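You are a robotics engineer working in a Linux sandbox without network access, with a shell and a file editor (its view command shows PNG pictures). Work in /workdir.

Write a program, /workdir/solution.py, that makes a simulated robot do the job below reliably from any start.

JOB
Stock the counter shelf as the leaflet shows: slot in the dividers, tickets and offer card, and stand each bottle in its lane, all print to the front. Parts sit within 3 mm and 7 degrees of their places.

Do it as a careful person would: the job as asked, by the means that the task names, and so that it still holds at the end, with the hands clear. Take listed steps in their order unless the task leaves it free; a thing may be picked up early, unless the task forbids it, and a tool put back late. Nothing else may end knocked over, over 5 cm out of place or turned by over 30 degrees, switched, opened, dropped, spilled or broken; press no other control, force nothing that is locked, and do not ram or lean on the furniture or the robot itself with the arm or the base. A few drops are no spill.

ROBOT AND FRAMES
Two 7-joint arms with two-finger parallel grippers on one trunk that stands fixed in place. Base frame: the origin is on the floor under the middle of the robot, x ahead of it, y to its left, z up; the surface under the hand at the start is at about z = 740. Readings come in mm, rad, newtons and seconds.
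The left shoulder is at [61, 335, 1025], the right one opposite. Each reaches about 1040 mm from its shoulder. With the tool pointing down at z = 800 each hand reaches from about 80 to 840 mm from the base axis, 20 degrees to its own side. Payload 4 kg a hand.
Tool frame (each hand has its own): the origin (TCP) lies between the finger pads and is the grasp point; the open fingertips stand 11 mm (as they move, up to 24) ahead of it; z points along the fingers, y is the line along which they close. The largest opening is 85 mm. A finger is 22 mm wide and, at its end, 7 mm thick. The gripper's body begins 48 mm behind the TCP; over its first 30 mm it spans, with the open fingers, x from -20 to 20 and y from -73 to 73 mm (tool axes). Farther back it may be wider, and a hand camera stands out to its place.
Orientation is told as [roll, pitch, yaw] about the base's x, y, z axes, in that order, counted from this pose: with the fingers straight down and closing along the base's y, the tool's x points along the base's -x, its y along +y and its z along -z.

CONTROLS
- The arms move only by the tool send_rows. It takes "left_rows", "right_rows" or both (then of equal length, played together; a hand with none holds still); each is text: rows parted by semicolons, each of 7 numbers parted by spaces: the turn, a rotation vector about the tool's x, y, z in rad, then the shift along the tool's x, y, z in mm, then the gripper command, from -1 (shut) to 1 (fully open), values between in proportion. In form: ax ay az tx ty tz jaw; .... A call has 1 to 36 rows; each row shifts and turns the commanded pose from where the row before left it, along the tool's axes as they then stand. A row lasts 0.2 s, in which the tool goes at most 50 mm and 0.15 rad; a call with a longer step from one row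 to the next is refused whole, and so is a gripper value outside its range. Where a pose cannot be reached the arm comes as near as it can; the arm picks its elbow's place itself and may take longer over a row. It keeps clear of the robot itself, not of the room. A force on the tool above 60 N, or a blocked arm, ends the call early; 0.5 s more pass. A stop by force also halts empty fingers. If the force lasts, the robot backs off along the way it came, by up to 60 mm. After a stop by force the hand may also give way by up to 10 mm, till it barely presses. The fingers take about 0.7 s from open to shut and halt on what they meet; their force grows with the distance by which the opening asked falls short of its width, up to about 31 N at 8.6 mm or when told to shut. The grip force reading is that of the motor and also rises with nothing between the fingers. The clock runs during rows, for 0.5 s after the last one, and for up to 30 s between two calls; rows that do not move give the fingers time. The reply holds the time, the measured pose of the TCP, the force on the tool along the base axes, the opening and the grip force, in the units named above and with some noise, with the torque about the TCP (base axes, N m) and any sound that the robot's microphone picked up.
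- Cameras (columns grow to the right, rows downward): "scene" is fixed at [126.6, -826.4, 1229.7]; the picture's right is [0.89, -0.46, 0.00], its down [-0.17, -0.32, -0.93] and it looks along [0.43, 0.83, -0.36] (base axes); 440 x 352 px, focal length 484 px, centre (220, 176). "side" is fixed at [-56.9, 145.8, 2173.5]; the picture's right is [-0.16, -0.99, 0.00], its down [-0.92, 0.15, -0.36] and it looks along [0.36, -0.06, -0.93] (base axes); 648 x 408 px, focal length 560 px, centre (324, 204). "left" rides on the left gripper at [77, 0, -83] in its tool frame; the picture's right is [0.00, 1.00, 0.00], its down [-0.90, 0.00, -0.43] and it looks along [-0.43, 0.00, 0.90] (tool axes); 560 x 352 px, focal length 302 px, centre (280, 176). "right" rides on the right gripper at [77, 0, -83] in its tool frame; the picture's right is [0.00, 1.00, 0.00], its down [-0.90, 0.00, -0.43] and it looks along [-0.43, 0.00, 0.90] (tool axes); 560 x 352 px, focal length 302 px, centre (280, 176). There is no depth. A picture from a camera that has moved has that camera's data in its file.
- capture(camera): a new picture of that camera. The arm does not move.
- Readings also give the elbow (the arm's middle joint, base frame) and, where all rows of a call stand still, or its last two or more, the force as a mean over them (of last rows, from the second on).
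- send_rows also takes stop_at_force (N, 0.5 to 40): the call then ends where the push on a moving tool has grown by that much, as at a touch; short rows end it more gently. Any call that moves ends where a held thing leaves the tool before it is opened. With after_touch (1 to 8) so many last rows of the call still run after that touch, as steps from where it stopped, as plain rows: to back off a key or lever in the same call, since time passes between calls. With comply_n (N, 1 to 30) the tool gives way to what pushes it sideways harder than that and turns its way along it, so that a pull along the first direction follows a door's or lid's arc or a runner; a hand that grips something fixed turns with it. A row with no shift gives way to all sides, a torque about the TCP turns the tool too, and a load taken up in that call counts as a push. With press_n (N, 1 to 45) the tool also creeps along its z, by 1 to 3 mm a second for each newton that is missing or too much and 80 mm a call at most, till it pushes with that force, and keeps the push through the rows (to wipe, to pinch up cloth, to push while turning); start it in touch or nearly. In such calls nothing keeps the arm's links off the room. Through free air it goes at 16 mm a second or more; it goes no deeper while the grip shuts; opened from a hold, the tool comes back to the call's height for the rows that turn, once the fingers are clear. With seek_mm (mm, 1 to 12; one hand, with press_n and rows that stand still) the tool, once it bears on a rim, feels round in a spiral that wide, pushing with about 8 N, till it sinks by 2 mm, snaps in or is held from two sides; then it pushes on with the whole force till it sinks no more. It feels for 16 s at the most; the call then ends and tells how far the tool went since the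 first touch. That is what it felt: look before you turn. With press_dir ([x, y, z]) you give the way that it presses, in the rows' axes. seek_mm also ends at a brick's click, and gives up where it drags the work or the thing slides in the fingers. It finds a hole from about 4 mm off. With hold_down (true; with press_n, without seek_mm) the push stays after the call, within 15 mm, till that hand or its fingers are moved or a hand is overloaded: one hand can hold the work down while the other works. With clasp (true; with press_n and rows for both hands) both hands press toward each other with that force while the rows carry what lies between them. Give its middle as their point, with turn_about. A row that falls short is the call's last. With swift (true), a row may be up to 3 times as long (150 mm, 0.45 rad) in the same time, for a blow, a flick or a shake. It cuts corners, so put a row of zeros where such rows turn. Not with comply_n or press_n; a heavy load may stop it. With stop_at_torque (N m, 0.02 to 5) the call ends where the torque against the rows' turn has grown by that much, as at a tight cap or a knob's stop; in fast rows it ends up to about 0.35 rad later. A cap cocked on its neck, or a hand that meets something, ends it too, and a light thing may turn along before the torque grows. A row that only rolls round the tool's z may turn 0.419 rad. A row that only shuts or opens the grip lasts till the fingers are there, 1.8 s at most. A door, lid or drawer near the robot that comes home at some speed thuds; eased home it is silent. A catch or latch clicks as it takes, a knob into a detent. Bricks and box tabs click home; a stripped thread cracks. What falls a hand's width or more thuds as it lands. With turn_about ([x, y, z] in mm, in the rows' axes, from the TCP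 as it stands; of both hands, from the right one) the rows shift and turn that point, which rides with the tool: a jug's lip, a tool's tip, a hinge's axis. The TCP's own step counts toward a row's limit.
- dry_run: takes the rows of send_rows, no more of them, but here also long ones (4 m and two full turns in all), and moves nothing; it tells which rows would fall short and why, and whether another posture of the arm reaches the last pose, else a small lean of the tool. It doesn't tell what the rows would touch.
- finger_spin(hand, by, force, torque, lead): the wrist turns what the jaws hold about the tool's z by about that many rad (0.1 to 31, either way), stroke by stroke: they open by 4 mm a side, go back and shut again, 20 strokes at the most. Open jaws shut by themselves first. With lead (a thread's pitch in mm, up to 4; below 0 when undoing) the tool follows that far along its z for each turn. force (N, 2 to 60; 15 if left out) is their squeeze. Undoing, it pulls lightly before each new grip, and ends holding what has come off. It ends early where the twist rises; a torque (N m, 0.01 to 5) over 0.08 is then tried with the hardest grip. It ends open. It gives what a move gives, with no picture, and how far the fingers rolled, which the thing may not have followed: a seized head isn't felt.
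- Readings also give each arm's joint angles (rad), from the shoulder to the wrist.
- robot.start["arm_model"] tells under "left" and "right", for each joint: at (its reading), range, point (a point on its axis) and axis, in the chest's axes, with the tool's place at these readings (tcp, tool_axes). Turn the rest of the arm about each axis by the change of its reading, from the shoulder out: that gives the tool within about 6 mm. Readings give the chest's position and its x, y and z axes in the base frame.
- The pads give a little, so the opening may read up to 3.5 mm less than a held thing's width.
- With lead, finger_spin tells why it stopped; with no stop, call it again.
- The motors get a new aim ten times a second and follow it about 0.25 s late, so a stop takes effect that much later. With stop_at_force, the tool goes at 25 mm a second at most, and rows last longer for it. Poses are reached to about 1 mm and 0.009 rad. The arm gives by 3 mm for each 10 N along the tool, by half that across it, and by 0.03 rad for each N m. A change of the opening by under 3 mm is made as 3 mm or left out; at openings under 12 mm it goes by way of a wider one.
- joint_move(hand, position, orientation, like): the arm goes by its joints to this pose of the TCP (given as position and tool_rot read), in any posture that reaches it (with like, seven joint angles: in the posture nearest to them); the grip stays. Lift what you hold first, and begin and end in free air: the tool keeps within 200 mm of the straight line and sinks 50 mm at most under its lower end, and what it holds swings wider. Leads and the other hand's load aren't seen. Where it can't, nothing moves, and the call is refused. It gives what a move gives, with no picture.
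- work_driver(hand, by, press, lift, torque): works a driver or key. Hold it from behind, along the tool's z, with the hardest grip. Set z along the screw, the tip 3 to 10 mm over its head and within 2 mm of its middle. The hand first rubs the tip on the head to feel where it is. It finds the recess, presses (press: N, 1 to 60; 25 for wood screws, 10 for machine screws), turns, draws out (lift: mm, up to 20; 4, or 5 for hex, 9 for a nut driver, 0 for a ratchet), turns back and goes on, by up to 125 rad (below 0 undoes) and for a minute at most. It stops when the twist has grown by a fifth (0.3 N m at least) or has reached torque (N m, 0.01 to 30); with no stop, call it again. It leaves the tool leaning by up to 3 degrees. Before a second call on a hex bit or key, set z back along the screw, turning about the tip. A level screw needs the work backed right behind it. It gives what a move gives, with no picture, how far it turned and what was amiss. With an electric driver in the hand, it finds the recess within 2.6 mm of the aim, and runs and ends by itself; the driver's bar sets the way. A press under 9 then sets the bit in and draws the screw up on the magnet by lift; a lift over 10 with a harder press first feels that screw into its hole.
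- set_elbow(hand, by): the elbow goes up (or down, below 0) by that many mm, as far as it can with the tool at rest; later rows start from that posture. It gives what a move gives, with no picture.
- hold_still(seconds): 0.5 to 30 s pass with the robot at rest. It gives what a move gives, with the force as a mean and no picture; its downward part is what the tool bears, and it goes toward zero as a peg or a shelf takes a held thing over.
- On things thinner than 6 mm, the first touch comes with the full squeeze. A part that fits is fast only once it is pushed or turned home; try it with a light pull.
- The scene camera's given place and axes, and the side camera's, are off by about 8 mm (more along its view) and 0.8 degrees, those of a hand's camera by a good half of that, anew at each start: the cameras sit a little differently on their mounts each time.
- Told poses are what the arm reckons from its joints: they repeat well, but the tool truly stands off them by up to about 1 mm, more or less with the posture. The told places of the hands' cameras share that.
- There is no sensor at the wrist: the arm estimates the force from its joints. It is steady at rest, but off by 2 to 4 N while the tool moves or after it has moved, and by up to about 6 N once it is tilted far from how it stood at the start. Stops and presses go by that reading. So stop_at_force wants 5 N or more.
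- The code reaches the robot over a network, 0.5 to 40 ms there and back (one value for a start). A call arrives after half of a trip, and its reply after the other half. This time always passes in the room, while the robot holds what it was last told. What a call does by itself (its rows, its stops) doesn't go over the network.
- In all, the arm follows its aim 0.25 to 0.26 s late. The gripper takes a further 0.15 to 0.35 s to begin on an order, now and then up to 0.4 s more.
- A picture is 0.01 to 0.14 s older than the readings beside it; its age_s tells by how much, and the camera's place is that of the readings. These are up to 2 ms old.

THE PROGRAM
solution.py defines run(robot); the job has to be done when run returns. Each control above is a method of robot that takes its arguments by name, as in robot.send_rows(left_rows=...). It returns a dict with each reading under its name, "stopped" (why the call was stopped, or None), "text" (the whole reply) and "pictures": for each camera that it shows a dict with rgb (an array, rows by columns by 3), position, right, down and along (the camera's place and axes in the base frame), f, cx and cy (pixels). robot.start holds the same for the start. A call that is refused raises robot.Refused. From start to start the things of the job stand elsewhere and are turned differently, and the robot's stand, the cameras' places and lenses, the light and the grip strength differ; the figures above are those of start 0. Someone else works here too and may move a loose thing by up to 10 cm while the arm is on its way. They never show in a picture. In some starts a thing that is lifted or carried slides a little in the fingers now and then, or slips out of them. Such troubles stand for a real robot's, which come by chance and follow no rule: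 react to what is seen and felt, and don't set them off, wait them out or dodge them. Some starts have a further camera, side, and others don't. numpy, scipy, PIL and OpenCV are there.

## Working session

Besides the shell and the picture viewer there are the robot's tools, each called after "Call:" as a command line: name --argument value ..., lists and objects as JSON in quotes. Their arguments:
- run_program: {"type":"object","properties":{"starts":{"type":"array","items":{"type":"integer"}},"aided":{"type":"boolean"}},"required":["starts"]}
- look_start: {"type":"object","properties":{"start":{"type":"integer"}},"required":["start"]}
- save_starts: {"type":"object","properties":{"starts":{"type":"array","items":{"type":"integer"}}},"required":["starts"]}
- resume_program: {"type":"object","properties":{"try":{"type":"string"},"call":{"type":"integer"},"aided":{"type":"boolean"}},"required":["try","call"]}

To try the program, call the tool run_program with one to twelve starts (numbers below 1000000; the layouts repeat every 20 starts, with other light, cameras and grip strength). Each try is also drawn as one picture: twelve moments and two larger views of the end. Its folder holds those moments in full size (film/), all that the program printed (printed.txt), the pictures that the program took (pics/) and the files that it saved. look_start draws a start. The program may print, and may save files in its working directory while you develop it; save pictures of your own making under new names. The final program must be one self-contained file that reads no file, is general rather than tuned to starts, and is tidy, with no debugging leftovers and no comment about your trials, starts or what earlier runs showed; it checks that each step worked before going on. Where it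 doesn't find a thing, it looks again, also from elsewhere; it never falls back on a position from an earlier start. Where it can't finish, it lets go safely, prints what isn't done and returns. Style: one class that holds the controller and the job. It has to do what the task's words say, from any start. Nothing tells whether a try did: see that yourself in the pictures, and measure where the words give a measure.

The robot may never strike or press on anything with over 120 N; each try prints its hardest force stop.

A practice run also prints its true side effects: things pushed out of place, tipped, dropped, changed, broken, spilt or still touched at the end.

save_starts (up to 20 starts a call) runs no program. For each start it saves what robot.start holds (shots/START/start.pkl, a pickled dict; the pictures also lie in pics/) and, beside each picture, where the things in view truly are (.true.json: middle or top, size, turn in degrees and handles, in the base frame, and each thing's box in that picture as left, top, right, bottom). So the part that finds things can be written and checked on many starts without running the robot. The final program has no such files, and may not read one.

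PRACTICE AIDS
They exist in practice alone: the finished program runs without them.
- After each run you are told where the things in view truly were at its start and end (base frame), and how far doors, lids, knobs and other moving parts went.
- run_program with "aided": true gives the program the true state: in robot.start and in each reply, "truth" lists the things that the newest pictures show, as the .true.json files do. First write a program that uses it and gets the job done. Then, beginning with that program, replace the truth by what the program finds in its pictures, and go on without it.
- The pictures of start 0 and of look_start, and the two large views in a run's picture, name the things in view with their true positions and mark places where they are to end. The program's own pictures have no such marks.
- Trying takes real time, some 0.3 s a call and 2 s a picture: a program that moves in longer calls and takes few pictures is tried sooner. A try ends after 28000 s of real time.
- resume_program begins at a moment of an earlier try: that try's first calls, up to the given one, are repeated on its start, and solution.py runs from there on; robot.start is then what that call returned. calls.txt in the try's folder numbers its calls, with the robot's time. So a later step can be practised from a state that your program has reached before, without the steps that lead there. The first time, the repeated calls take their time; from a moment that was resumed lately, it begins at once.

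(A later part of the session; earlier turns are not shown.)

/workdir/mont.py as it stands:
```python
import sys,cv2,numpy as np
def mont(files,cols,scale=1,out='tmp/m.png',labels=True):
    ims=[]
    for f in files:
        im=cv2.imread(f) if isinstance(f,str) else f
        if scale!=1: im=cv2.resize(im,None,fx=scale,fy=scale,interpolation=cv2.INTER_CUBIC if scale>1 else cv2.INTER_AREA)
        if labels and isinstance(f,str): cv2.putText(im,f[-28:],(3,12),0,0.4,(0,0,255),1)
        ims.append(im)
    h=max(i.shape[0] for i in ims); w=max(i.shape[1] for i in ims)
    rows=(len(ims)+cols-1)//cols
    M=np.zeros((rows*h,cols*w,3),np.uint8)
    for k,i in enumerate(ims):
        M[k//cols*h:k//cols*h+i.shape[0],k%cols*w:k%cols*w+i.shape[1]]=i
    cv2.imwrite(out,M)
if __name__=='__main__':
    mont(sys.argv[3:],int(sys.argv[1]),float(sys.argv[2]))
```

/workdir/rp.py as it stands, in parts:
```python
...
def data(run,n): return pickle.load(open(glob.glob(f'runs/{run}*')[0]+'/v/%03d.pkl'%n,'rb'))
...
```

```bash
cd /workdir && sed -n 331,700p src/d_job.py
```

```text
    def deliver(self, hand, seat):
        """Puts the held part in the seat, and looks for it if it slips out on the way. A step's seat is then inspected."""
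        part = hand.load
        try:
            self.put(hand, seat)
        except RuntimeError as setback:
            if part.pose is not None:
                raise
            print("Setback:", setback)
            self.retrieve(hand, part, [part.origin or seat, seat])
        self.false_alarms = 0
        if any(seat is step for step in self.steps):
            seat.part, seat.hand = part, hand
            seat.done = self.inspect(seat)

    def retrieve(self, hand, part, seats):
        """Looks whether a lost flat part stands in one of the seats, or a lost bottle is on the table."""
        point = part.lost_at
        self.let_go(hand)
        if part.kind == "bottle":
            return self.recount(hand, point)
        for seat in seats:
            if norm(self.where(seat)[:2, 3] - point) < 60 and self.stands_in(hand, part, seat):
                break
        part.lost_at = point

    # ---------------------------------------------------------------- regaining stray parts

    def touch(self, part, grip):
        """Lines the tool up behind the grip on a stray part, and feels its way there."""
        hand = grip.hand
        hand.hold = grip.hold
        self.set_jaws(hand, hand.hold.gap)
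        self.travel(hand, part.pose @ grip.pose @ frame(-45 * UP))
        self.measure(part, [self.look(hand)], np.array([.4, .4, .4, .001, .001, .001]), (2, 1))
        target = part.pose @ grip.pose
        self.line_up(hand, target @ frame(-32 * UP))
        stopped = self.play(hand, target @ frame(np.outer(np.r_[-29:-5:4, -5:3:.7], UP)), stop_at_force=6)
        if apart(hand.pose, target)[0] > 9:
            self.back_off(hand, 45)
            raise RuntimeError(f"the fingers met something at the {part.name}")
        if stopped:  # a finger that has landed on the part's rim slips off it when the tool is wiggled
            self.play(hand, hand.pose @ frame([(0, 2.5 * np.sin(phase), 2.5) for phase in np.linspace(0, 2 * np.pi, 25)]))

    def back_off(self, hand, distance):
        self.shift(hand, hand.pose @ frame(-distance * UP), 12)

    def take_up(self, part, grip):
        hand = grip.hand
        self.touch(part, grip)
        if self.close(hand):
            self.attach(part, hand)
            hand.load = part
        else:
            self.set_jaws(hand, hand.hold.gap)
        self.back_off(hand, 45)

    def nudge(self, part):
        """Sets a finger beside a part that leaves no room for a grip, pushes it and swings its corner into the open."""
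        points, heights, pushes = apply(part.pose, skin(part.solids, 5)), self.relief(0, 0, part) - 3, []
        corners = np.c_[cv2.boxPoints(cv2.minAreaRect(np.float32(points[:, :2]))), np.full(4, points[:, 2].min() + .5)]
        points = points[self.above(self.relief(4, 0, part) - 5, points)]

        def room(way):
            return next((by for by in range(0, 70, 2) if not self.above(heights, points + by * way).all()), 70)

        def spare(way):
            return max(room(way) - room(-way), 0) / 2

        for k, step, overlap in product(range(4), (1, 3), (12, 22, 35)):
            inward, along = unit(corners[k - step] - corners[k]), unit(corners[k + step - 4] - corners[k])
            pushes.append((frame(corners[k] + (overlap - 11) * along, np.arctan2(-inward[0], inward[1]) * UP) @ DOWN,
                           2 * self.rng.random() - spare(inward) * overlap / 150 - spare(-along) / overlap))
        tools, costs = map(np.array, zip(*pushes))
        grip = self.access(part, [make_hold(gap, gap, inv(part.pose) @ tools @ frame((0, -gap / 2 - 10, 0), roll * UP), costs)
                                  for gap, roll in product((0, 18, 32), (0, np.pi))])
        if grip is None:
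            raise RuntimeError(f"no finger gets at the {part.name}")
        hand = grip.hand
        self.touch(part, grip)
        outward, inward, _ = (hand.pose[:3, :3] * np.sign(apply(inv(hand.pose), corners).mean(0)) * (-1, 1, 0)).T
        push = np.linspace(2, 3.5 + min(max(spare(inward), 10), room(inward)), 15)
        swing = np.linspace(0, min(spare(outward), 20), 10)
        for shifts in (np.outer(push, inward), np.outer(swing, outward) + np.outer(.3 + swing ** 2 / 170, inward), [-3 * inward]):
            self.play(hand, frame(shifts) @ hand.pose, stop_at_force=7)
        self.back_off(hand, 45)

    def make_room(self, part):
        """Takes a flat part that hems the stray part in back to the rack, or on to its place if it is due; else nudges the part."""
        points = apply(part.pose, skin(part.solids, 5))
        for reach, other in product((12, 34), self.standing()):
            if other.kind in PLATES and other.base and not outside(other.solids, apply(inv(self.where(other)), points), reach):
                due = [step for step in self.steps if self.suits(other, step) and not step.done and step.kind == part.kind]
                for seat in [other.home] if other.base is self.shelf and other.kind == "divider" else due * (other.base is self.rack):
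                    grip = self.plan(other, self.where(other), self.where(seat))
                    if grip:
                        self.pick(other, grip)
                        return self.deliver(grip.hand, seat)
        return self.nudge(part)

    def examine(self, holder):
        """Measures, with both cameras, how the part sits in the fingers. Returns whether it is sure which way round."""
        part, guest = holder.load, self.other(holder)
        turns = frame(turn=Rotation.random(3000, self.rng).as_rotvec())
        sights = turns[:, :3, :3] @ SIGHT
        costs = 3 * abs(abs(sights[:, 0]) - .92) - .4 * sights[:, 0] + .3 * sights @ part.pose[2, :3]
        self.meet(holder, middle_of(part.kind) @ turns[costs.argsort()] @ frame(140 * UP - CAMERA - 250 * SIGHT), 85)
        views, held = [self.look(guest), self.look(holder)], part.pose
        doubt = [(views[0], ANYHOW * (.4, .4, .4, .02, .02, .02))]
        if not any(self.orient(part, views, holder.pose @ frame(np.outer((0, 12), UP), (0, swing * DEG, 0)) @ held, doubt)
                   for swing in (0, 20, -20, 40, -40, 60, -60, 80, -80)):
            raise RuntimeError(f"the {part.name} is not seen in the {holder.name} hand")
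        if part.kind == "bottle":
            part.proof = 0
            self.read_label(part, views)
            return part.proof > .04
        if holder.opening < 6:  # held by its faces, it lies flat between the pads
            normal = part.pose[:3, 0]
            part.pose = frame(turn=np.cross(normal, (0, np.sign(normal[1]), 0))) @ part.pose
            part.pose[1, 3] = 0
        if part.kind == "divider":
            part.pose = min(part.pose @ flips(part.kind), key=lambda pose: pose[2, 2])
        return part.kind == "divider" or inv(self.seen_from(views[0], self.where(part)))[0, 3] < 0

    def fitting(self, hand, part, goal, poses, costs):
        """Yields those of the tool poses, the easiest first, with which the hand can put the part in place and see it."""
        keep = (poses[:, 2, 2] < -.5) & (poses[:, 2, 0] > -.35)
        hold = Record(gap=holds_of(part.kind)[0].gap, poses=poses[keep], costs=costs[keep] + poses[keep, 2, 0] ** 2)
        return (grip.pose for grip in self.choices(part, goal, goal, hold) if grip.hand is hand)

    def hand_over(self, giver, goal):
        """The other hand takes the part: so that it can put it in place, or else so that its top stays free."""
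        part, taker = giver.load, self.other(giver)
        first, *others = holds_of(part.kind)
        hold = others[0] if part.kind == "bottle" and giver.hold is first else first
        passing = hold.poses[np.argsort(hold.costs + 2 * abs(hold.poses[:, 2, 2]))]
        pose = self.meet(giver, chain(self.fitting(taker, part, goal, hold.poses, hold.costs), passing), hold.gap + 5)
        try:
            if self.play(taker, between(taker.pose, self.where(part) @ pose, 7), stop_at_force=8):
                raise RuntimeError(f"the {taker.name} hand met something at the {part.name}")
            self.line_up(taker, self.where(part) @ pose)
            taker.hold = hold
            if not self.close(taker):
                self.set_jaws(taker, hold.gap + 5)
                raise RuntimeError(f"the {taker.name} hand missed the {part.name}")
            giver.load, taker.load, part.base, part.pose = None, part, taker, inv(pose)
            self.set_jaws(giver, giver.hold.gap)
        finally:
            self.back_off(giver if taker.load else taker, 120)

    def regain(self, part, step, attempt):
        """One move toward holding a stray part as it is put in place. Returns whether it is so held."""
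        for hand in self.hands:
            if hand.load is not None and hand.load is not part:
                self.withdraw(hand)
        if all(hand.load is None for hand in self.hands):
            self.locate(part)
            grip = self.access(part, holds_of(part.kind))
            if grip is None or attempt % 4 == 3:
                self.make_room(part)
                return False
            self.take_up(part, grip)
        for _ in range(4):
            hand, goal = part.base, self.where(step)
            if hand is None:
                raise RuntimeError(f"the fingers missed the {part.name}")
            sure = self.examine(hand)
            if hand.hold.gap != holds_of(part.kind)[0].gap or not list(self.fitting(hand, part, goal, inv(part.pose)[None], np.zeros(1))):
                self.hand_over(hand, goal)
            elif sure:
                return True
        return False

    # ---------------------------------------------------------------- the job

    def stopovers(self, part):
        """Yields groups of seats where a bottle might be stood on its way: its own spot, the shelf, and where others have stood."""
        source = self.where(part)
        corners = apply(source, vertices(part))
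        spots = [other.origin.pose[:3, 3] for other in self.things if other.origin and not (other.origin.base or lying(other.origin.pose))]
        lanes = [Record(base=self.shelf, pose=step.pose) for step in self.steps if step.kind == "bottle" and not lying(source)]
        for spot in [(*corners[:, :2].mean(0), corners[:, 2].min() + CAP), *sorted(spots, key=lambda spot: norm(spot - source[:3, 3]))[:3]]:
            yield [Record(base=None, pose=frame(spot, k * 20 * DEG * UP)) for k in range(18)] + lanes

    def detours(self, part, seats, goal):
        """Yields the moves to those of the seats that are free, and from which the bottle can be carried on to the goal."""
        heights = self.relief(2, 0, part)
        for seat in seats:
            if self.clear(heights, raised(self.where(seat), 60 if seat.base else 3), vertices(part)):
                onward = self.plan(part, self.where(seat), goal)
                grip = onward and self.plan(part, self.where(part), self.where(seat))
                if grip:
                    yield Record(part=part, seat=seat, grip=grip, cost=grip.cost + onward.cost / 2)

    def next_move(self, step, parts):
        """One of the parts, where to put it and by which grip, or None. A lying bottle is stood up first."""
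        goal = self.where(step)
        for part in sorted(parts, key=lambda part: (part.misses // 2, lying(self.where(part)), apart(self.where(part), goal)[0])):
            grip = not lying(self.where(part)) and self.plan(part, self.where(part), goal)
            if grip:
                return Record(part=part, seat=step, grip=grip)
            for seats in self.stopovers(part) if part.kind == "bottle" else ():
                moves = list(self.detours(part, seats, goal))
                if moves:
                    return min(moves, key=lambda move: move.cost)
        return None

    def stray(self, part):
        return part.pose is None or any(hand.load is part for hand in self.hands) or part.kind in PLATES and part.base is None

    def offset(self, step):
        """The middle of the step's part as it was last seen, counted from where it belongs."""
        return inv(self.where(step) @ middle_of(step.kind)) @ self.where(step.part) @ middle_of(step.kind)

    def seated(self, step, latitude):
        return np.less(apart(self.offset(step), np.eye(4)), np.multiply((1.8, 3.3 * DEG), 1 + latitude)).all()

    def inspect(self, step):
        """Whether the step's part is seen in its place from close by."""
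        part = step.part
        for _ in range(4):
            if part.pose is None or apart(self.where(part), self.where(step))[0] > 20:
                break
            if part.kind in PLATES:
                return self.stands_in(step.hand, part, step)
            self.attach(part, self.shelf)
            if self.follow_part(part, step.hand, self.face(step.hand, part, lean=-.3)):
                step.errors.append(self.offset(step)[:3, 3].clip(-3, 3) * (1, 1, 0) - self.bias(step))
                return self.seated(step, .08 * min(len(step.errors), 4))
        return False

    def suits(self, part, step):
        return (part.kind, part.colour) == (step.kind, step.colour) and not any(other.done and other.part is part for other in self.steps)

    def advance(self, step, attempt):
        """Moves one part toward the step's place, or looks for what is lacking to do so. Returns whether the step is done."""
        parts = [part for part in self.things if self.suits(part, step)]
        strays = sorted(filter(self.stray, parts), key=lambda part: part.base is None)
        move = None if strays else self.next_move(step, parts)
        if move is None:
            part = (strays or parts)[0]
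            if self.regain(part, step, attempt):
                self.deliver(part.base, step)
        elif step.kind == "bottle" and move.part.proof < .04 and attempt < 4:
            self.follow_part(move.part, move.grip.hand, self.face(move.grip.hand, move.part, attempt * np.pi))
        else:
            self.pick(move.part, move.grip)
            self.deliver(move.grip.hand, move.seat)
        return step.done

    @staticmethod
    def persist(action, *arguments):
        """Repeats the action, which is told the number of its attempt, till it reports success."""
        for attempt in range(16):
            try:
                if action(*arguments, attempt):
                    return
            except RuntimeError as setback:
                print("Setback:", setback)
        raise TimeoutError("there were too many setbacks")

    def review(self, attempt):
        """Looks over the bottles on the shelf; the steps of those that have been disturbed count as not done."""
        steps = [step for step in self.steps if step.kind == "bottle"]
        hand = steps[-1 - attempt].hand
        views = self.views_of(hand, self.shelf.pose[:2, 3])
        if not self.follow(self.shelf, hand, *views):
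            return False
        for step in steps:
            if not (self.measure(step.part, views, resting(step.pose, 2, .05, .03)) and self.seated(step, .3)):
                step.done = self.inspect(step)
        return True

    def leaflet(self):
        """The steps in their order. The lying bottles lead each row, as standing ones would be in the hand's way."""
        def step(kind, colour, x, y, floor=FLOOR, turn=0.):
            pose = frame((x, y, floor + KINDS[kind].drop), turn * UP)
            return Record(kind=kind, colour=colour, base=self.shelf, pose=pose, part=None, hand=None, done=False, errors=[])

        return ([step("divider", None, 0, (1.5 - k) * PITCH, turn=np.pi / 2) for k in range(4)]
                + [step("ticket", LANES[k], RAIL, (2 - k) * PITCH) for k in range(5)]
                + [step("bottle", LANES[k], x, (2 - k) * PITCH) for x in (ROW, -ROW) for k in (4, 3, 0, 1, 2)]
                + [step("card", None, POST, 0, 161)])

    def withdraw(self, hand):
        """Takes the hand clear; what it still holds is lowered till it bears and let go."""
        if hand.load is not None:
            self.play(hand, between(hand.pose, raised(hand.pose, self.table - hand.pose[2, 3]), 7), stop_at_force=6)
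            self.let_go(hand)
        self.park(hand)

    def complete(self, steps):
        """Does the steps in their order, and again those that have been undone meanwhile."""
        while due := [step for step in steps if not step.done]:
            self.persist(self.advance, due[0])

    def work(self):
        try:
            self.persist(self.survey)
            self.complete(self.steps[:-1])
            self.persist(self.review)
            self.complete(self.steps)
        except TimeoutError as reason:
            undone = [f"{step.colour or ''} {step.kind}".strip() for step in self.steps if not step.done]
            print(f"Stopped, as {reason}. Not done: {', '.join(undone)}.")
        for hand in sorted(self.hands, key=lambda hand: hand.load is not None):
            with suppress(RuntimeError):
                self.withdraw(hand)


def run(robot):
    Stocker(robot).work()
```

```bash
cd /workdir && cat src/z_dev.py src/x_drop.py; cat r.sh lg.sh l.sh; cat rp.py t32.py; ls runs 2>/dev/null | tail -30; ls
```

```text
# ======== development only
import pickle, time, traceback, os
np.set_printoptions(precision=1,suppress=True,linewidth=200)
LOG=open('log.txt','w',buffering=1); T0=time.time(); ST=Record(t=0,truth=[],n=0,calls=0,reply=None,depth=0,last=None)
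def log(*a): LOG.write('%4.0f c%d '%(ST.t,ST.calls)+' '.join(str(x) for x in a)+'\n')
def desc(p): return '%s y%.1f t%.1f'%(np.round(p[:3,3],1),np.degrees(np.arctan2(-p[0,1],p[1,1])),np.degrees(np.arccos(np.clip(p[2,2],-1,1))))
MID={'shelf':87,'bottle':75-CAP,'divider':-18,'ticket':-10,'card':-29}
def terr(s,t):
    if t.kind not in MID or t.pose is None: return ''
    p=s.where(t); c=apply(p,np.array([[0,0,MID[t.kind]]]))[0]
    T=[x for x in ST.truth if t.kind in x['name'].split()[-1]]
    if not T: return ''
    x=min(T,key=lambda x:norm(c-x['centre']))
    if norm(c-x['centre'])>40: return 'T?'
    return 'Terr %s %.0f tt%s'%(c-x['centre'],(np.degrees(np.arctan2(-p[0,1],p[1,1]))-x['yaw']-90+180)%360-180,x['tilt'])
def overlay(e,v,things,z=2):
    im=cv2.resize(np.uint8(v.rgb.clip(0,255))[:,:,::-1],None,fx=z,fy=z,interpolation=cv2.INTER_CUBIC)
    for t in things:
        P,N,s,w=e.match(v,t,1)
        for u,ok in zip((e.pixels(v,P)+.5)*z-.5,(w>0)&(abs(s)<1)): cv2.circle(im,tuple(int(round(a)) for a in u),1,(0,255,0) if ok else (255,0,255),-1)
    return im
class Wrap:
    def __init__(s,r): s.r=r; s.start=r.start; s.Refused=r.Refused
    def __getattr__(s,name):
        def f(**k):
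            r=getattr(s.r,name)(**k); ST.calls+=1
            if r.get('truth'): ST.truth=r['truth']
            if 't' in r: ST.t=r['t']; ST.reply=r
            if name=='dry_run':
                if 'short' in r['text']: log('DRY',r['text'][:260].replace('\n',' | '))
            elif r.get('stopped'): log('  stopped:',r['stopped'][:75],[r[h+'_grip_width'] for h in SIDES],[r[h+'_position'] for h in SIDES if h+'_rows' in k])
            snd=[x for x in r['text'].split('\n') if 'sound' in x or 'heard' in x]
            if snd: log('  SOUND',snd)
            return r
        return f
class Dev(Stocker):
    def look(s,hand):
        v=super().look(hand); ST.n+=1; v.n=ST.n; ST.last=v
        q=ST.reply[hand.name+'_joint angles']; st,tw=s.strain(hand,hand.pose[None])
        log(' look#%d'%v.n,hand.name,desc(hand.pose@DOWN),'w',hand.opening,'q',np.round(q,1),'model %.1f s%.2f'%(tw[0],st[0]))
        os.makedirs('v',exist_ok=True)
        pickle.dump(dict(rgb=np.uint8((v.rgb/hand.gain).round().clip(0,255)),gain=hand.gain,pose=v.pose,mount=hand.mount.pose,f=v.f,centre=v.centre,hand=hand.name,tool=hand.pose,opening=hand.opening,truth=ST.truth,table=s.table,
            things=[(t.name,t.kind,t.colour,t.pose,t.base and t.base.name) for t in s.things]),open('v/%03d.pkl'%v.n,'wb'))
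        return v
    def fit(s,views,things,free,scales=(3,2,1,1)):
        b=free[0][0].pose; r=super().fit(views,things,free,scales); t=free[0][0]; d=inv(b)@t.pose
        if len(free)>4: log('  calib',np.round(100*r[0]/(r[1]+1)),[(h.mount.pose[:3,3],turn_of(h.mount.pose)*1e3) for h in s.hands],desc(s.shelf.pose),terr(s,s.shelf),desc(s.rack.pose))
        elif r[0].sum()>.35*r[1].sum() or len(scales)<5: log('  fit',t.name,'%d/%d b%.2f'%(r[0].sum(),r[1].sum(),r[2]),'d',d[:3,3],np.degrees(turn_of(d)),desc(s.where(t)) if len(views)>1 or t.base is None and norm(d[:3,3])>3 else '',terr(s,t))
        return r
    def search(s,t,*a):
        r=super().search(t,*a); log('  search',t.name,np.round(r[1][:3]*100),desc(r[0][0])) if r[1][0]>0 else 0; return r
    def pick(s,part,grip):
        hand=grip.hand; log('PICK',part.name,part.colour,hand.name,'%.2f'%part.proof,desc(s.where(part)),'grip',desc(grip.pose@DOWN)); super().pick(part,grip); log('  held w',hand.opening,terr(s,part))
    def let_go(s,hand,base=None):
        p=hand.load
        if p: log('  release',desc(inv(s.where(base))@s.where(p) if base else s.where(p)),'F',ST.reply[hand.name+'_ft_force'],terr(s,p))
        super().let_go(hand,base)
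    def lower(s,hand,goal,height):
        r=super().lower(hand,goal,height); log('  LOWER %.1f'%r,terr(s,hand.load)); return r
    def inspect(s,step):
        r=super().inspect(step); part=step.part; d=inv(s.where(step))@s.where(part) if part.pose is not None else np.eye(4); log('INSPECT',part.name,r,d[:3,3],np.degrees(turn_of(d)),terr(s,part),'real %.0f cpu %.0f'%(time.time()-T0,time.process_time())) if norm(d[:3,3])<50 else 0; return r
    def locate(s,p):
        super().locate(p); log('LOCATE',p.name,p.colour,desc(p.pose@middle_of(p.kind)),'slope %.0f'%np.degrees(np.arccos(abs(p.pose[2,0]))),terr(s,p),'#%d'%ST.n)
    def touch(s,p,g):
        super().touch(p,g); log('TOUCH',g.hand.name,'gap',g.hold.gap,'tilt %.0f'%np.degrees(np.arccos(-g.hand.pose[2,2])),'at',(inv(p.pose@g.pose)@g.hand.pose)[:3,3],'F',ST.reply[g.hand.name+'_ft_force'],terr(s,p))
    def take_up(s,p,g):
        super().take_up(p,g); log('TAKEN',ST.w,g.hand.opening,g.hand.load is p)
    def close(s,h):
        r=super().close(h); ST.w=(h.opening,ST.reply[h.name+'_gripper_force']); return r
    def examine(s,h):
        p=h.load; b=p.pose; r=super().examine(h); d=inv(b@middle_of(p.kind))@p.pose@middle_of(p.kind); log('EXAMINE',h.name,h.opening,r,d[:3,3],np.degrees(turn_of(d)),terr(s,p),'#%d'%ST.n); return r
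    def hand_over(s,h,goal):
        p=h.load; super().hand_over(h,goal); log('HANDED',p.base.name,p.base.opening,desc(inv(p.pose)@DOWN))
    def read_label(s,b,v):
        r=super().read_label(b,v)
        if not r: log('  label flipped',b.name,'%.2f'%b.proof,terr(s,b))
        return r
def final(s):
    T={}
    for cam in ('scene','side'):
        with suppress(Exception): T.update({(x['name'],tuple(x['centre'])):x for x in s.robot.capture(camera=cam).get('truth') or []})
    sh=[x for x in T.values() if x['name']=='counter shelf']
    if not sh or s.shelf.pose is None: return
    P=frame((*sh[0]['centre'][:2],740),yaw_of(s.shelf.pose)*UP); o=[]
    for st in Stocker.leaflet(s):
        c=apply(P@st.pose,np.array([[0,0,MID[st.kind]]]))[0]; x=min(T.values(),key=lambda x:norm(c-x['centre'])); d=P[:3,:3].T@(x['centre']-c)
        a=(x['yaw']-sh[0]['yaw']+180)%360-180
        o.append(st.kind[0]+('?' if norm(d)>20 else '(%.1f,%.1f|%d)'%(*d[:2],a) if st.kind=='bottle' else '%.1f'%norm(d)))
    log('FINAL',*o)
_print=print
def print(*a): log('PRINT',*a); _print(*a)
def run(robot):
    try: s=Dev(Wrap(robot)); s.work(); final(s)
    except Exception: log(traceback.format_exc()); _print(traceback.format_exc()[-500:])
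    log('END real %.0f'%(time.time()-T0))

DR=Record(arm=False,rng=np.random.default_rng(int(time.time())))
_move=Dev.move; _pick=Dev.pick; _adv=Dev.advance
def pick(s,part,grip):
    _pick(s,part,grip); DR.arm=not hasattr(part,'dropped') and DR.rng.random()<{'divider':0,'ticket':0,'card':.7,'bottle':.14}[part.kind]
def move(s,hand,poses):
    if not (DR.arm and hand.load and len(poses)>12): return _move(s,hand,poses)
    DR.arm=False; hand.load.dropped=1; k=DR.rng.integers(2,min(len(poses),30)); poses=np.array([*poses,*[poses[-1]]*4])[:k+4]; a=s.rows(hand,poses); hand.jaw=hand.hold.gap/42.5-1
    s.read(s.robot.send_rows(**{hand.name+'_rows':';'.join(a[:k]+s.rows(hand,poses)[k:])})); log('DROP',hand.load.name,k,desc(poses[k+1]))
    s.lose(hand.load); hand.load=None; raise RuntimeError('dropped')
Dev.pick=pick; Dev.move=move
#!/bin/bash
./lg.sh ${1:-$(ls runs | tail -1 | cut -c1-3)} "DROP|LOCATE|TOUCH|TAKEN|EXAM|HANDED|PRINT|left the|END|INSPECT|FINAL|rror|SOUND$2" ${3:-135}
#!/bin/bash
# lg.sh RUN PATTERN : condensed logs
for d in runs/$1*; do echo "== $d"; grep -E "$2" $d/log.txt | sed -E 's/in tool//; s/grip .* (t[0-9.]+)$/grip \1/; s/ T\?//; s/  +/ /g; s/\[ /[/g; s/ \]/]/g' | cut -c1-${3:-130}; done
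#!/bin/bash
# l.sh RUN_START FROM_CALL TO_CALL [EXCLUDE] [width]
awk -v a=$2 -v b=$3 '{c=substr($2,2)+0; if(c>=a&&c<=b)print}' runs/$1/log.txt | grep -vE "${4:-look#|search}" | sed -E 's/  +/ /g; s/\[ /[/g; s/ \]/]/g; s/stopped: stopped in (row [0-9]+).{0,20}: the (force|held)[^[]*/stop \1 \2 /; s/ T\?//; s/^ *[0-9]+ //' | cut -c1-${5:-115}
"replay harness: e,v=replay(run,n)"
import pickle,time,sys,glob
exec(compile(''.join(open(f'src/{p}.py').read() for p in ['a_head','b_init','b_see','c_move','d_job']),'src','exec'))
from mont import mont
np.set_printoptions(precision=2,suppress=True,linewidth=170)
def desc(p): return '%s y%.1f t%.1f'%(np.round(p[:3,3],1),np.degrees(np.arctan2(-p[0,1],p[1,1])),np.degrees(np.arccos(np.clip(p[2,2],-1,1))))
def data(run,n): return pickle.load(open(glob.glob(f'runs/{run}*')[0]+'/v/%03d.pkl'%n,'rb'))
def replay(run,n):
    class R: start=pickle.load(open('shots/11/start.pkl','rb')); Refused=KeyError
    e=Stocker(R()); d=data(run,n); e.table=d['table']; e.by={t.name:t for t in e.things+e.hands}
    for name,kind,col,pose,base in d['things']:
        if kind=='ticket' and col:
            t=e.by[name]=e.by[name[name.index('ticket'):]]; t.name=name; t.colour=col; t.solids=plate_solids(kind,PRODUCTS[col][0])
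    for name,kind,col,pose,base in d['things']:
        t=e.by[name]; t.pose=pose; t.base=base and e.by[base]
        if base in SIDES: t.base.load=t
    return e,view(e,run,n)
def view(e,run,n,cal=None):
    d=data(run,n); c=data(run,cal) if cal else d; h=e.by[d['hand']]; h.pose=d['tool']; h.opening=d['opening']; h.mount.pose=c['mount']; h.gain=c['gain']; e.truth=d['truth']; e.hand=h
    v=Record(pose=d['pose'],mount=h.mount,f=d['f'],centre=d['centre'],rgb=np.float32(d['rgb'])*h.gain); v.hidden=e.cover(v,hand_solids(round(h.opening)),h.pose,9); v.nearness=v.usual=np.zeros(v.rgb.shape[:2],np.float32); return v
def show(e,v,things=None,z=2,scale=1):
    im=cv2.resize(np.uint8(v.rgb.clip(0,255))[:,:,::-1],None,fx=z,fy=z,interpolation=cv2.INTER_CUBIC)
    for t in (e.found() if things is None else things):
        P,N,s,w=e.match(v,t,scale)
        for u,ok in zip((e.pixels(v,P)+.5)*z-.5,(w>0)&(abs(s)<1)): cv2.circle(im,tuple(int(round(a)) for a in u),1 if z>2 else 0,(0,255,0) if ok else (255,0,255),-1)
    return im
def pics(run,ns,cols=2,z=1): mont([cv2.putText(cv2.resize(data(run,n)['rgb'][:,:,::-1],None,fx=z,fy=z),str(n),(4,16),0,.6,(0,0,255)) for n in ns],cols,1,'tmp/m.png')
"t32 run thing n1 n2 ... : crops around the thing with overlay"
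from rp import *
ims=[]
a=sys.argv[1:]
for x in a:
    if x[0]=='0' and '_' in x: run=x; continue
    if not x.isdigit(): name=x; continue
    n=int(x); e,v=replay(run,n); t=e.by[name]
    if t.pose is None:
        for k in range(1,12):
            d={q[0]:q for q in data(run,n+k)['things']}[name]
            if d[3] is not None: t.pose=d[3]; t.base=d[4] and e.by[d[4]]; break
    im=show(e,v,[t],z=3)
    c=e.pixels(v,apply(e.seen_from(v,e.where(t)),vertices(t))); lo,hi=c.min(0),c.max(0); m=(lo+hi)/2; r=min(max((hi-lo).max()*.65,60),176)
    m=np.clip(m,r,np.array([560,352])-r); x0,y0=((m-r)*3).astype(int); w=int(r*6)
    ims.append(cv2.putText(cv2.resize(im[y0:y0+w,x0:x0+w],(440,440),interpolation=cv2.INTER_AREA),run[-2:]+' '+x,(4,16),0,.6,(0,0,255)))
mont(ims,min(len(ims),4) if len(ims)!=6 else 3,1,'tmp/m.png')
031_start52
031_start53
031_start54
031_start55
031_start56
031_start57
031_start58
031_start59
032_start56
032_start57
032_start60
032_start61
032_start62
032_start63
032_start64
032_start65
032_start66
032_start67
032_start68
032_start69
033_start62
033_start63
033_start70
033_start71
033_start72
033_start73
033_start74
033_start75
033_start76
033_start77
base.py
build.py
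cr.py
dev.py
e1.py
e2.py
e3.py
e4.py
ed.py
fitbottle.py
fitrack.py
fitshelf.py
kin.py
l.sh
lg.sh
mkstate.py
mont.py
pics
r.sh
rp.py
runs
sfm.py
shots
solution.py
src
src_old008
src_old011
src_old013
src_old015
src_old020
src_old029
src_old031
src_old032
st.py
start0
sv.py
t1.py
t10.py
t11.py
t12.py
t13.py
t14.py
t15.py
t16.py
t17.py
t18.py
t19.py
t2.py
t20.py
t21.py
t22.py
t23.py
t24.py
t25.py
t26.py
t27.py
t3.py
t30.py
t31.py
t32.py
t33.py
t33a.py
t34.py
t35.py
t4.py
t5.py
t6.py
t7.py
t8.py
t9.py
tmp
truth.py
vis.py
```

```bash
cd /workdir && for s in 74 62; do echo == $s; grep -nE "DROP|LOCATE|TOUCH|TAKEN|EXAM|HANDED|PRINT|PICK" runs/033_start$s/log.txt | sed -E 's/  +/ /g; s/\[ /[/g' | tail -48 | cut -c1-150 | head -36; done
```

```text
== 74
287: 634 c354 PICK red bottle 9 red left 0.43 [583.1 345. 760.7] y-87.6 t90.0 grip [-12.7 0. -71.8] y180.0 t80.0
297: 650 c367 PRINT Setback: the fingers met something at the red bottle 9
298: 650 c367 PICK red bottle 4 red left 0.16 [496.3 338. 761.3] y-86.4 t90.0 grip [-12.1 0. -69.6] y180.0 t70.0
307: 695 c393 PICK red bottle 4 red left 0.58 [492.5 397.6 883.3] y-100.0 t0.0 grip [-6.1 1.6 17.4] y165.0 t22.5
322: 746 c423 PICK red bottle 3 red left 0.17 [332.5 328.3 760. ] y-86.4 t90.0 grip [-12.1 0. -69.6] y180.0 t70.0
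330: 764 c433 PRINT Setback: the red bottle 3 is not as it was
331: 764 c433 PICK red bottle 3 red left 0.17 [341.4 328.8 761.4] y-86.5 t90.0 grip [-12.1 0. -69.6] y180.0 t70.0
340: 808 c456 PICK red bottle 3 red left 0.38 [337.7 388.4 883.4] y-100.0 t0.0 grip [-6.4 0. 17.4] y180.0 t22.5
345: 826 c470 DROP red bottle 3 13 [366.6 348.1 1082.8] y92.4 t157.3
346: 826 c470 PRINT Setback: dropped
354: 836 c477 PICK red bottle 3 red left 0.06 [360.6 348.7 882.9] y-89.5 t0.1 grip [-6.1 1.6 17.4] y165.0 t22.5
369: 889 c507 PICK blue bottle 5 blue left 0.13 [427.1 -211. 881.9] y168.9 t0.0 grip [3.1 -0.8 16.8] y165.0 t11.2
384: 943 c537 PICK green bottle 6 green right 0.23 [592.6 -207.4 882.5] y-29.0 t0.0 grip [-6.1 -1.6 17.4] y-165.0 t22.5
399:1002 c571 PICK yellow bottle 7 yellow right 0.06 [507.7 -215.9 882.5] y135.8 t0.0 grip [-6.4 0. 17.4] y180.0 t22.5
404:1020 c584 DROP yellow bottle 7 12 [515.9 -203.1 1083. ] y-51.4 t157.7
405:1020 c584 PRINT Setback: dropped
463:1093 c619 LOCATE yellow bottle 7 yellow [447.3 -246.3 775.8] y114.7 t85.4 slope 90 Terr [-0.2 -0.8 0. ] -1 tt86 #91
466:1138 c631 TOUCH left gap 40 tilt 40 at [-0.6 -1. 2.8] F [1.0, 3.3, 3.3] Terr [-0.5 -0.4 -0.1] -1 tt86
467:1141 c633 TAKEN (25.4, 44.8) 25.4 True
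478:1164 c641 EXAMINE left 25.4 True [0.3 -0.1 -1.3] [-0.4 -1. -0.4] Terr [0.1 1.1 -0.5] -1 tt38 #94
479:1217 c659 PRINT Setback: the right hand missed the yellow bottle 7
490:1246 c672 EXAMINE left 25.4 True [-0. 0.2 -0.4] [-0.1 0.1 0.7] Terr [-0.8 0.2 -0.9] -0 tt29 #96
491:1291 c689 PRINT Setback: the right hand missed the yellow bottle 7
492:1312 c700 PRINT Setback: the right hand finds no way
503:1325 c709 EXAMINE left 25.4 True [-0.4 -0.6 1.2] [0.1 0.3 0.6] Terr [-0.4 0.1 0. ] 1 tt3 #98
504:1370 c726 PRINT Setback: the right hand missed the yellow bottle 7
515:1403 c739 EXAMINE left 25.4 True [0.2 -0.6 -1.4] [-0.5 -0.2 -0.5] Terr [0.9 0.6 -0.7] 0 tt37 #100
516:1454 c757 PRINT Setback: the right hand missed the yellow bottle 7
517:1476 c768 PRINT Setback: the right hand finds no way
528:1490 c777 EXAMINE left 25.4 True [-0.2 1.1 -0.2] [0.4 -0. 1.3] Terr [-1.2 -0.2 -0.6] 2 tt38 #102
529:1533 c793 PRINT Setback: the right hand missed the yellow bottle 7
540:1557 c805 EXAMINE left 25.4 True [0.1 0.2 0.3] [0.1 0.2 -1.5] Terr [-0.4 -0.5 -1.1] -1 tt29 #104
541:1603 c822 PRINT Setback: the right hand missed the yellow bottle 7
552:1632 c836 EXAMINE left 25.4 True [0.1 0.1 -0.7] [-0.1 -0.3 0.4] Terr [-1.2 -0.3 -1.6] 0 tt36 #106
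553:1676 c853 PRINT Setback: the right hand missed the yellow bottle 7
564:1702 c865 EXAMINE left 25.4 True [-0.1 -0.7 1.5] [-0. 0.2 -0.1] Terr [-0.4 0.9 -0.9] -0 tt13 #108
== 62
277: 656 c363 PICK red bottle 4 red left 0.18 [550.6 294.9 761. ] y-86.0 t90.0 grip [-12.1 0. -69.6] y180.0 t70.0
284: 702 c388 PICK red bottle 4 red left 0.40 [546.4 354.5 883. ] y-100.0 t0.0 grip [-6.1 1.6 17.4] y165.0 t22.5
299: 749 c415 PICK blue bottle 5 blue right 0.05 [449.4 -235.9 882.1] y65.8 t0.1 grip [-8. -4.6 17.1] y-150.0 t33.7
314: 807 c448 PICK green bottle 6 green right 0.14 [634.9 -239.7 882.9] y-34.0 t0.1 grip [-8.9 -2.4 17.1] y-165.0 t33.8
329: 862 c478 PICK green bottle 6 green left 0.19 [611.8 96.3 887. ] y5.2 t0.0 grip [-6.4 0. 17.4] y180.0 t22.5
345: 916 c509 PICK green bottle 6 green left 0.19 [607.5 98. 887.2] y1.3 t0.0 grip [-6.4 0. 17.4] y180.0 t22.5
361: 969 c540 PICK yellow bottle 7 yellow right 0.09 [549.7 -241.3 882.4] y130.9 t0.0 grip [-6.4 0. 17.4] y180.0 t22.5
376:1029 c575 PICK red bottle 3 red right 0.23 [387.6 283.6 761.2] y-86.0 t90.0 grip [-12.1 0. -69.6] y180.0 t70.0
383:1101 c605 PICK red bottle 3 red left 0.47 [383.4 343.2 883.3] y100.0 t0.0 grip [-5.5 3.2 17.4] y150.0 t22.5
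388:1138 c623 DROP red bottle 3 23 [549.3 -37.7 1082.7] y169.9 t157.5
389:1138 c623 PRINT Setback: dropped
436:1211 c654 LOCATE red bottle 3 red [513. -84.8 762.8] y95.1 t90.2 slope 30 T? #86
440:1244 c663 PRINT Setback: the fingers met something at the red bottle 3
441:1244 c663 PICK red bottle 9 red left 0.28 [459.6 416.3 761.2] y94.1 t90.0 grip [-12.7 0. -71.8] y180.0 t80.0
448:1307 c692 PICK red bottle 9 red left 0.51 [463.9 356.7 883.3] y-100.0 t0.0 grip [-5.5 3.2 17.4] y150.0 t22.5
502:1409 c744 LOCATE red bottle 3 red [512.9 -84.8 762.7] y95.1 t90.2 slope 30 T? #98
506:1453 c757 PRINT Setback: the fingers met something at the red bottle 3
544:1502 c779 LOCATE red bottle 3 red [512.9 -84.9 762.9] y95.2 t90.2 slope 30 T? #105
548:1539 c788 PRINT Setback: the fingers met something at the red bottle 3
579:1585 c807 LOCATE red bottle 3 red [506.3 -84.3 757.7] y95.4 t90.0 slope 0 T? #112
583:1619 c816 PRINT Setback: the fingers met something at the red bottle 3
622:1666 c836 LOCATE red bottle 3 red [506.2 -84.3 757. ] y95.4 t89.8 slope 0 T? #119
626:1707 c845 TOUCH right gap 32 tilt 0 at [0. 0.1 -2. ] F [-1.5, 0.7, 5.7] T?
662:1763 c870 LOCATE red bottle 3 red [506.1 -84.4 757.2] y95.5 t89.8 slope 0 T? #126
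666:1806 c882 PRINT Setback: the fingers met something at the red bottle 3
703:1856 c904 LOCATE red bottle 3 red [506.4 -84.7 757.1] y95.4 t89.8 slope 0 T? #133
707:1897 c913 TOUCH right gap 32 tilt 0 at [0.7 -0. -2.2] F [-1.3, 0.1, 6.7] T?
744:1955 c938 LOCATE red bottle 3 red [506.5 -84.6 757.5] y95.3 t89.9 slope 0 T? #140
748:2000 c950 PRINT Setback: the fingers met something at the red bottle 3
783:2050 c972 LOCATE red bottle 3 red [506.5 -84.8 757.3] y95.3 t89.8 slope 0 T? #147
787:2078 c979 PRINT Setback: the fingers met something at the red bottle 3
827:2124 c999 LOCATE red bottle 3 red [506.5 -84.9 757.2] y95.3 t89.9 slope 0 T? #154
831:2153 c1006 PRINT Setback: the fingers met something at the red bottle 3
867:2200 c1025 LOCATE red bottle 3 red [506.5 -83.5 757.6] y95.4 t89.9 slope 0 T? #161
871:2231 c1034 PRINT Setback: the fingers met something at the red bottle 3
912:2277 c1054 LOCATE red bottle 3 red [506.6 -83.6 757.5] y95.2 t89.9 slope 0 T? #168
```

```bash
cd /workdir && export OMP_NUM_THREADS=1 OPENBLAS_NUM_THREADS=1; sed -n '650,662p' runs/033_start74/calls.txt | cut -c1-260; python -c "
from rp import *
ims=[data('033_start62',n)['rgb'][:,:,::-1] for n in (86,112)]+[data('033_start74',n)['rgb'][:,:,::-1] for n in (93,94)]
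mont(ims,2,1,'tmp/m.png')"; ./l.sh 033_start62 655 664 "search"; ./l.sh 033_start62 808 817 "search"
```

```text
650 1186.6 s dry_run
651 1194.3 s send_rows
652 1199.7 s send_rows
653 1207.0 s send_rows
654 1208.0 s send_rows
655 1208.9 s send_rows
656 1209.8 s send_rows
657 1211.7 s send_rows
658 1212.8 s send_rows
659 1216.8 s send_rows
660 1216.9 s dry_run
661 1224.7 s send_rows
662 1231.6 s send_rows
c658 look#87 right [496.2 -187.3 811.5] y-175.0 t0.0 w 0.0 q [0.2 0.7 -0.2 1.8 0.1 0.7 -0.4] model -0.6 s0.00
c658 fit red bottle 3 174/252 b0.69 d [-0.2 -0.3 0.1] [0. -0. 0.]
c662 stop row 4 force [39.7, 0.0] [[496.6, -187.7, 791.6]]
c663 PRINT Setback: the fingers met something at the red bottle 3
c663 PICK red bottle 9 red left 0.28 [459.6 416.3 761.2] y94.1 t90.0 grip [-12.7 0. -71.8] y180.0 t80.0
c811 look#113 right [498.8 -186.4 811.7] y-174.5 t0.4 w 0.0 q [0.2 0.7 -0.1 1.8 0.1 0.7 -0.3] model -0.5 s0.00
c811 fit red bottle 3 236/311 b0.79 d [-0.3 -0.4 0.3] [-0. 0. -0.]
c815 stop row 5 force [17.7, 0.0] [[500.9, -185.6, 791.3]]
c816 PRINT Setback: the fingers met something at the red bottle 3
```

View /workdir/tmp/m.png

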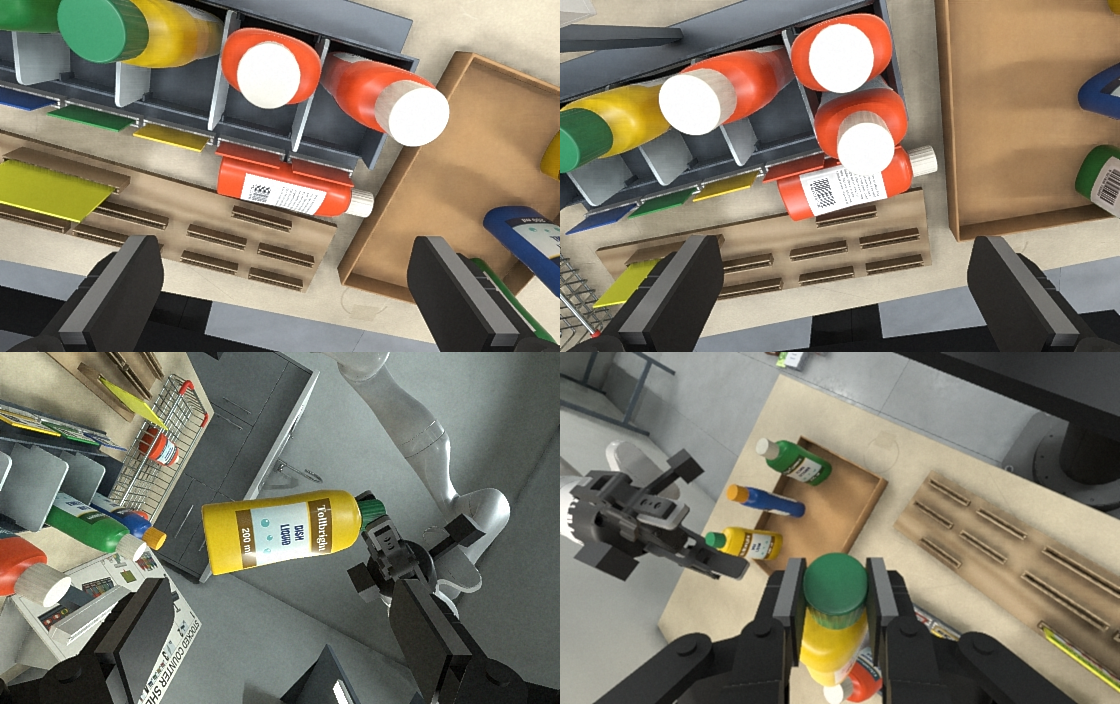

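```bash
cd /workdir && grep -hE "PICK .*bottle|held w" runs/03[0-3]*/log.txt | awk '/PICK/{t=$NF} /held w/{ if ($5>40) print t, $5}' | sort | uniq -c | awk '{printf "%s:%s(%s) ", $2,$3,$1}'; echo; grep -hE "HANDED" runs/0*/log.txt | awk '$5>20' | cut -c1-100; grep -hE "TAKEN" runs/0*/log.txt | awk '$6>20' | cut -c1-80 | tail -20; ls runs/033_start74; ./l.sh 033_start74 641 660 "search"
```

```text
t45.0:52.9(1) t45.0:53.5(1) t45.0:53.6(2) t70.0:52.5(2) t70.0:52.6(1) t70.0:52.7(9) t70.0:52.8(13) t70.0:52.9(10) t70.0:53.0(9) t70.0:53.1(14) t70.0:53.2(19) t70.0:53.3(7) t70.0:53.5(6) t70.0:53.6(22) t70.0:53.7(1) t70.0:54.4(1) t80.0:52.5(1) t80.0:52.7(4) t80.0:52.8(9) t80.0:52.9(5) t80.0:53.0(6) t80.0:53.1(3) t80.0:53.2(13) t80.0:53.3(3) t80.0:53.5(3) t80.0:53.6(11) t80.0:54.5(1) 
1693 c916 HANDED right 25.7 [ 0.   0.  15.3] y180.0 t0.0
1592 c850 HANDED left 25.2 [ 2.3  2.3 16.8] y45.0 t11.3
1919 c1026 HANDED right 25.5 [ 0.   0.  15.1] y-0.0 t0.0
1500 c771 HANDED left 52.9 [-12.9   0.  -74. ] y-0.0 t90.0
1569 c807 HANDED right 25.2 [-4.5 -4.5 17.4] y-135.0 t22.5
1327 c730 HANDED right 25.2 [ 2.8 -1.6 16.8] y150.0 t11.3
2420 c1327 HANDED right 25.6 [ 0.   0.  15.1] y180.0 t0.0
3000 c1614 HANDED right 25.6 [ 9.2  0.  17.1] y-0.0 t33.8
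3061 c1643 HANDED left 53.2 [-12.9   0.  -74. ] y-0.0 t90.0
3117 c1669 HANDED right 25.6 [-3.1 -0.8 16.8] y15.0 t11.3
1612 c759 HANDED right 25.1 [-4.5 -4.5 17.4] y-135.0 t22.5
1522 c824 TAKEN (52.5, 43.8) 52.5 True
 473 c242 TAKEN (55.9, 15.6) 55.9 True
1869 c1002 TAKEN (52.8, 42.3) 52.8 True
 542 c281 TAKEN (56.2, 25.2) 56.2 True
 891 c467 TAKEN (53.6, 29.1) 53.6 True
 274 c142 TAKEN (56.2, 24.6) 56.2 True
1450 c748 TAKEN (25.5, 41.8) 25.5 True
1001 c563 TAKEN (25.6, 34.0) 25.6 True
1267 c704 TAKEN (53.6, 21.5) 53.6 True
2049 c1093 TAKEN (73.2, 0.1) 85.0 False
2111 c1120 TAKEN (78.0, 20.5) 78.0 True
2374 c1221 TAKEN (73.6, 0.0) 85.0 False
2441 c1247 TAKEN (78.0, 21.1) 78.0 True
1940 c1075 TAKEN (25.7, 32.9) 25.7 True
2360 c1304 TAKEN (53.2, 27.8) 53.2 True
2685 c1456 TAKEN (56.0, 28.9) 63.2 False
1141 c633 TAKEN (25.4, 44.8) 25.4 True
 340 c158 TAKEN (56.4, 20.6) 56.4 True
 692 c302 TAKEN (56.1, 20.2) 56.1 True
1547 c734 TAKEN (53.3, 21.5) 53.3 True
calls.txt
film
film.png
log.txt
pics
printed.txt
solution.py
v
c641 look#94 left [419.2 17.9 1098.2] y40.0 t44.9 w 25.4 q [-0.3 0.4 -0.7 1.6 -0.6 1.1 2.5] model -2.5 s0.63
c641 fit yellow bottle 7 345/460 b0.66 d [-1. 0.5 -1.3] [-0.4 -1. -0.4] [419.4 7.1 1084.] y112.3 t37.9 Terr [0.1 1.
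c641 fit yellow bottle 7 240/462 b0.42 d [1.3 -0.7 -2.] [0.4 1.4 -3.3] [419.6 6.7 1083.5] y-71.0 t37.7 Terr [0.2 1.
c641 fit yellow bottle 7 221/414 b0.46 d [1.1 0.3 4.6] [-0.1 0.7 0.5] [516.7 -11.3 956.7] y-68.0 t142.2 Terr [20.2 
c641 fit yellow bottle 7 200/416 b0.56 d [-4.6 -1.4 2.3] [0.9 -2.9 1.9] [515.5 -7.3 958.1] y110.7 t142.5 Terr [18.8
c641 fit yellow bottle 7 347/460 b0.69 d [3.9 -8.1 5.2] [-0.5 -1. -0.4] [419.4 7. 1083.9] y112.3 t38.0 Terr [0.2 1.
c641 fit yellow bottle 7 235/458 b0.40 d [-3.6 7.8 4.3] [0.4 1.5 -3.3] [419.8 6.5 1083.1] y-71.0 t37.8 Terr [0.4 1.
c641 fit yellow bottle 7 218/410 b0.48 d [6. 8.8 -1.1] [0. 0.6 0.5] [517.2 -11.6 955.8] y-68.0 t142.3 Terr [20.8 -3
c641 fit yellow bottle 7 190/415 b0.55 d [-9.6 -9.6 -2.4] [0.8 -3. 1.6] [516.4 -7.7 956.3] y111.1 t142.5 Terr [19.8
c641 EXAMINE left 25.4 True [0.3 -0.1 -1.3] [-0.4 -1. -0.4] Terr [0.1 1.1 -0.5] -1 tt38 #94
c659 PRINT Setback: the right hand missed the yellow bottle 7
```

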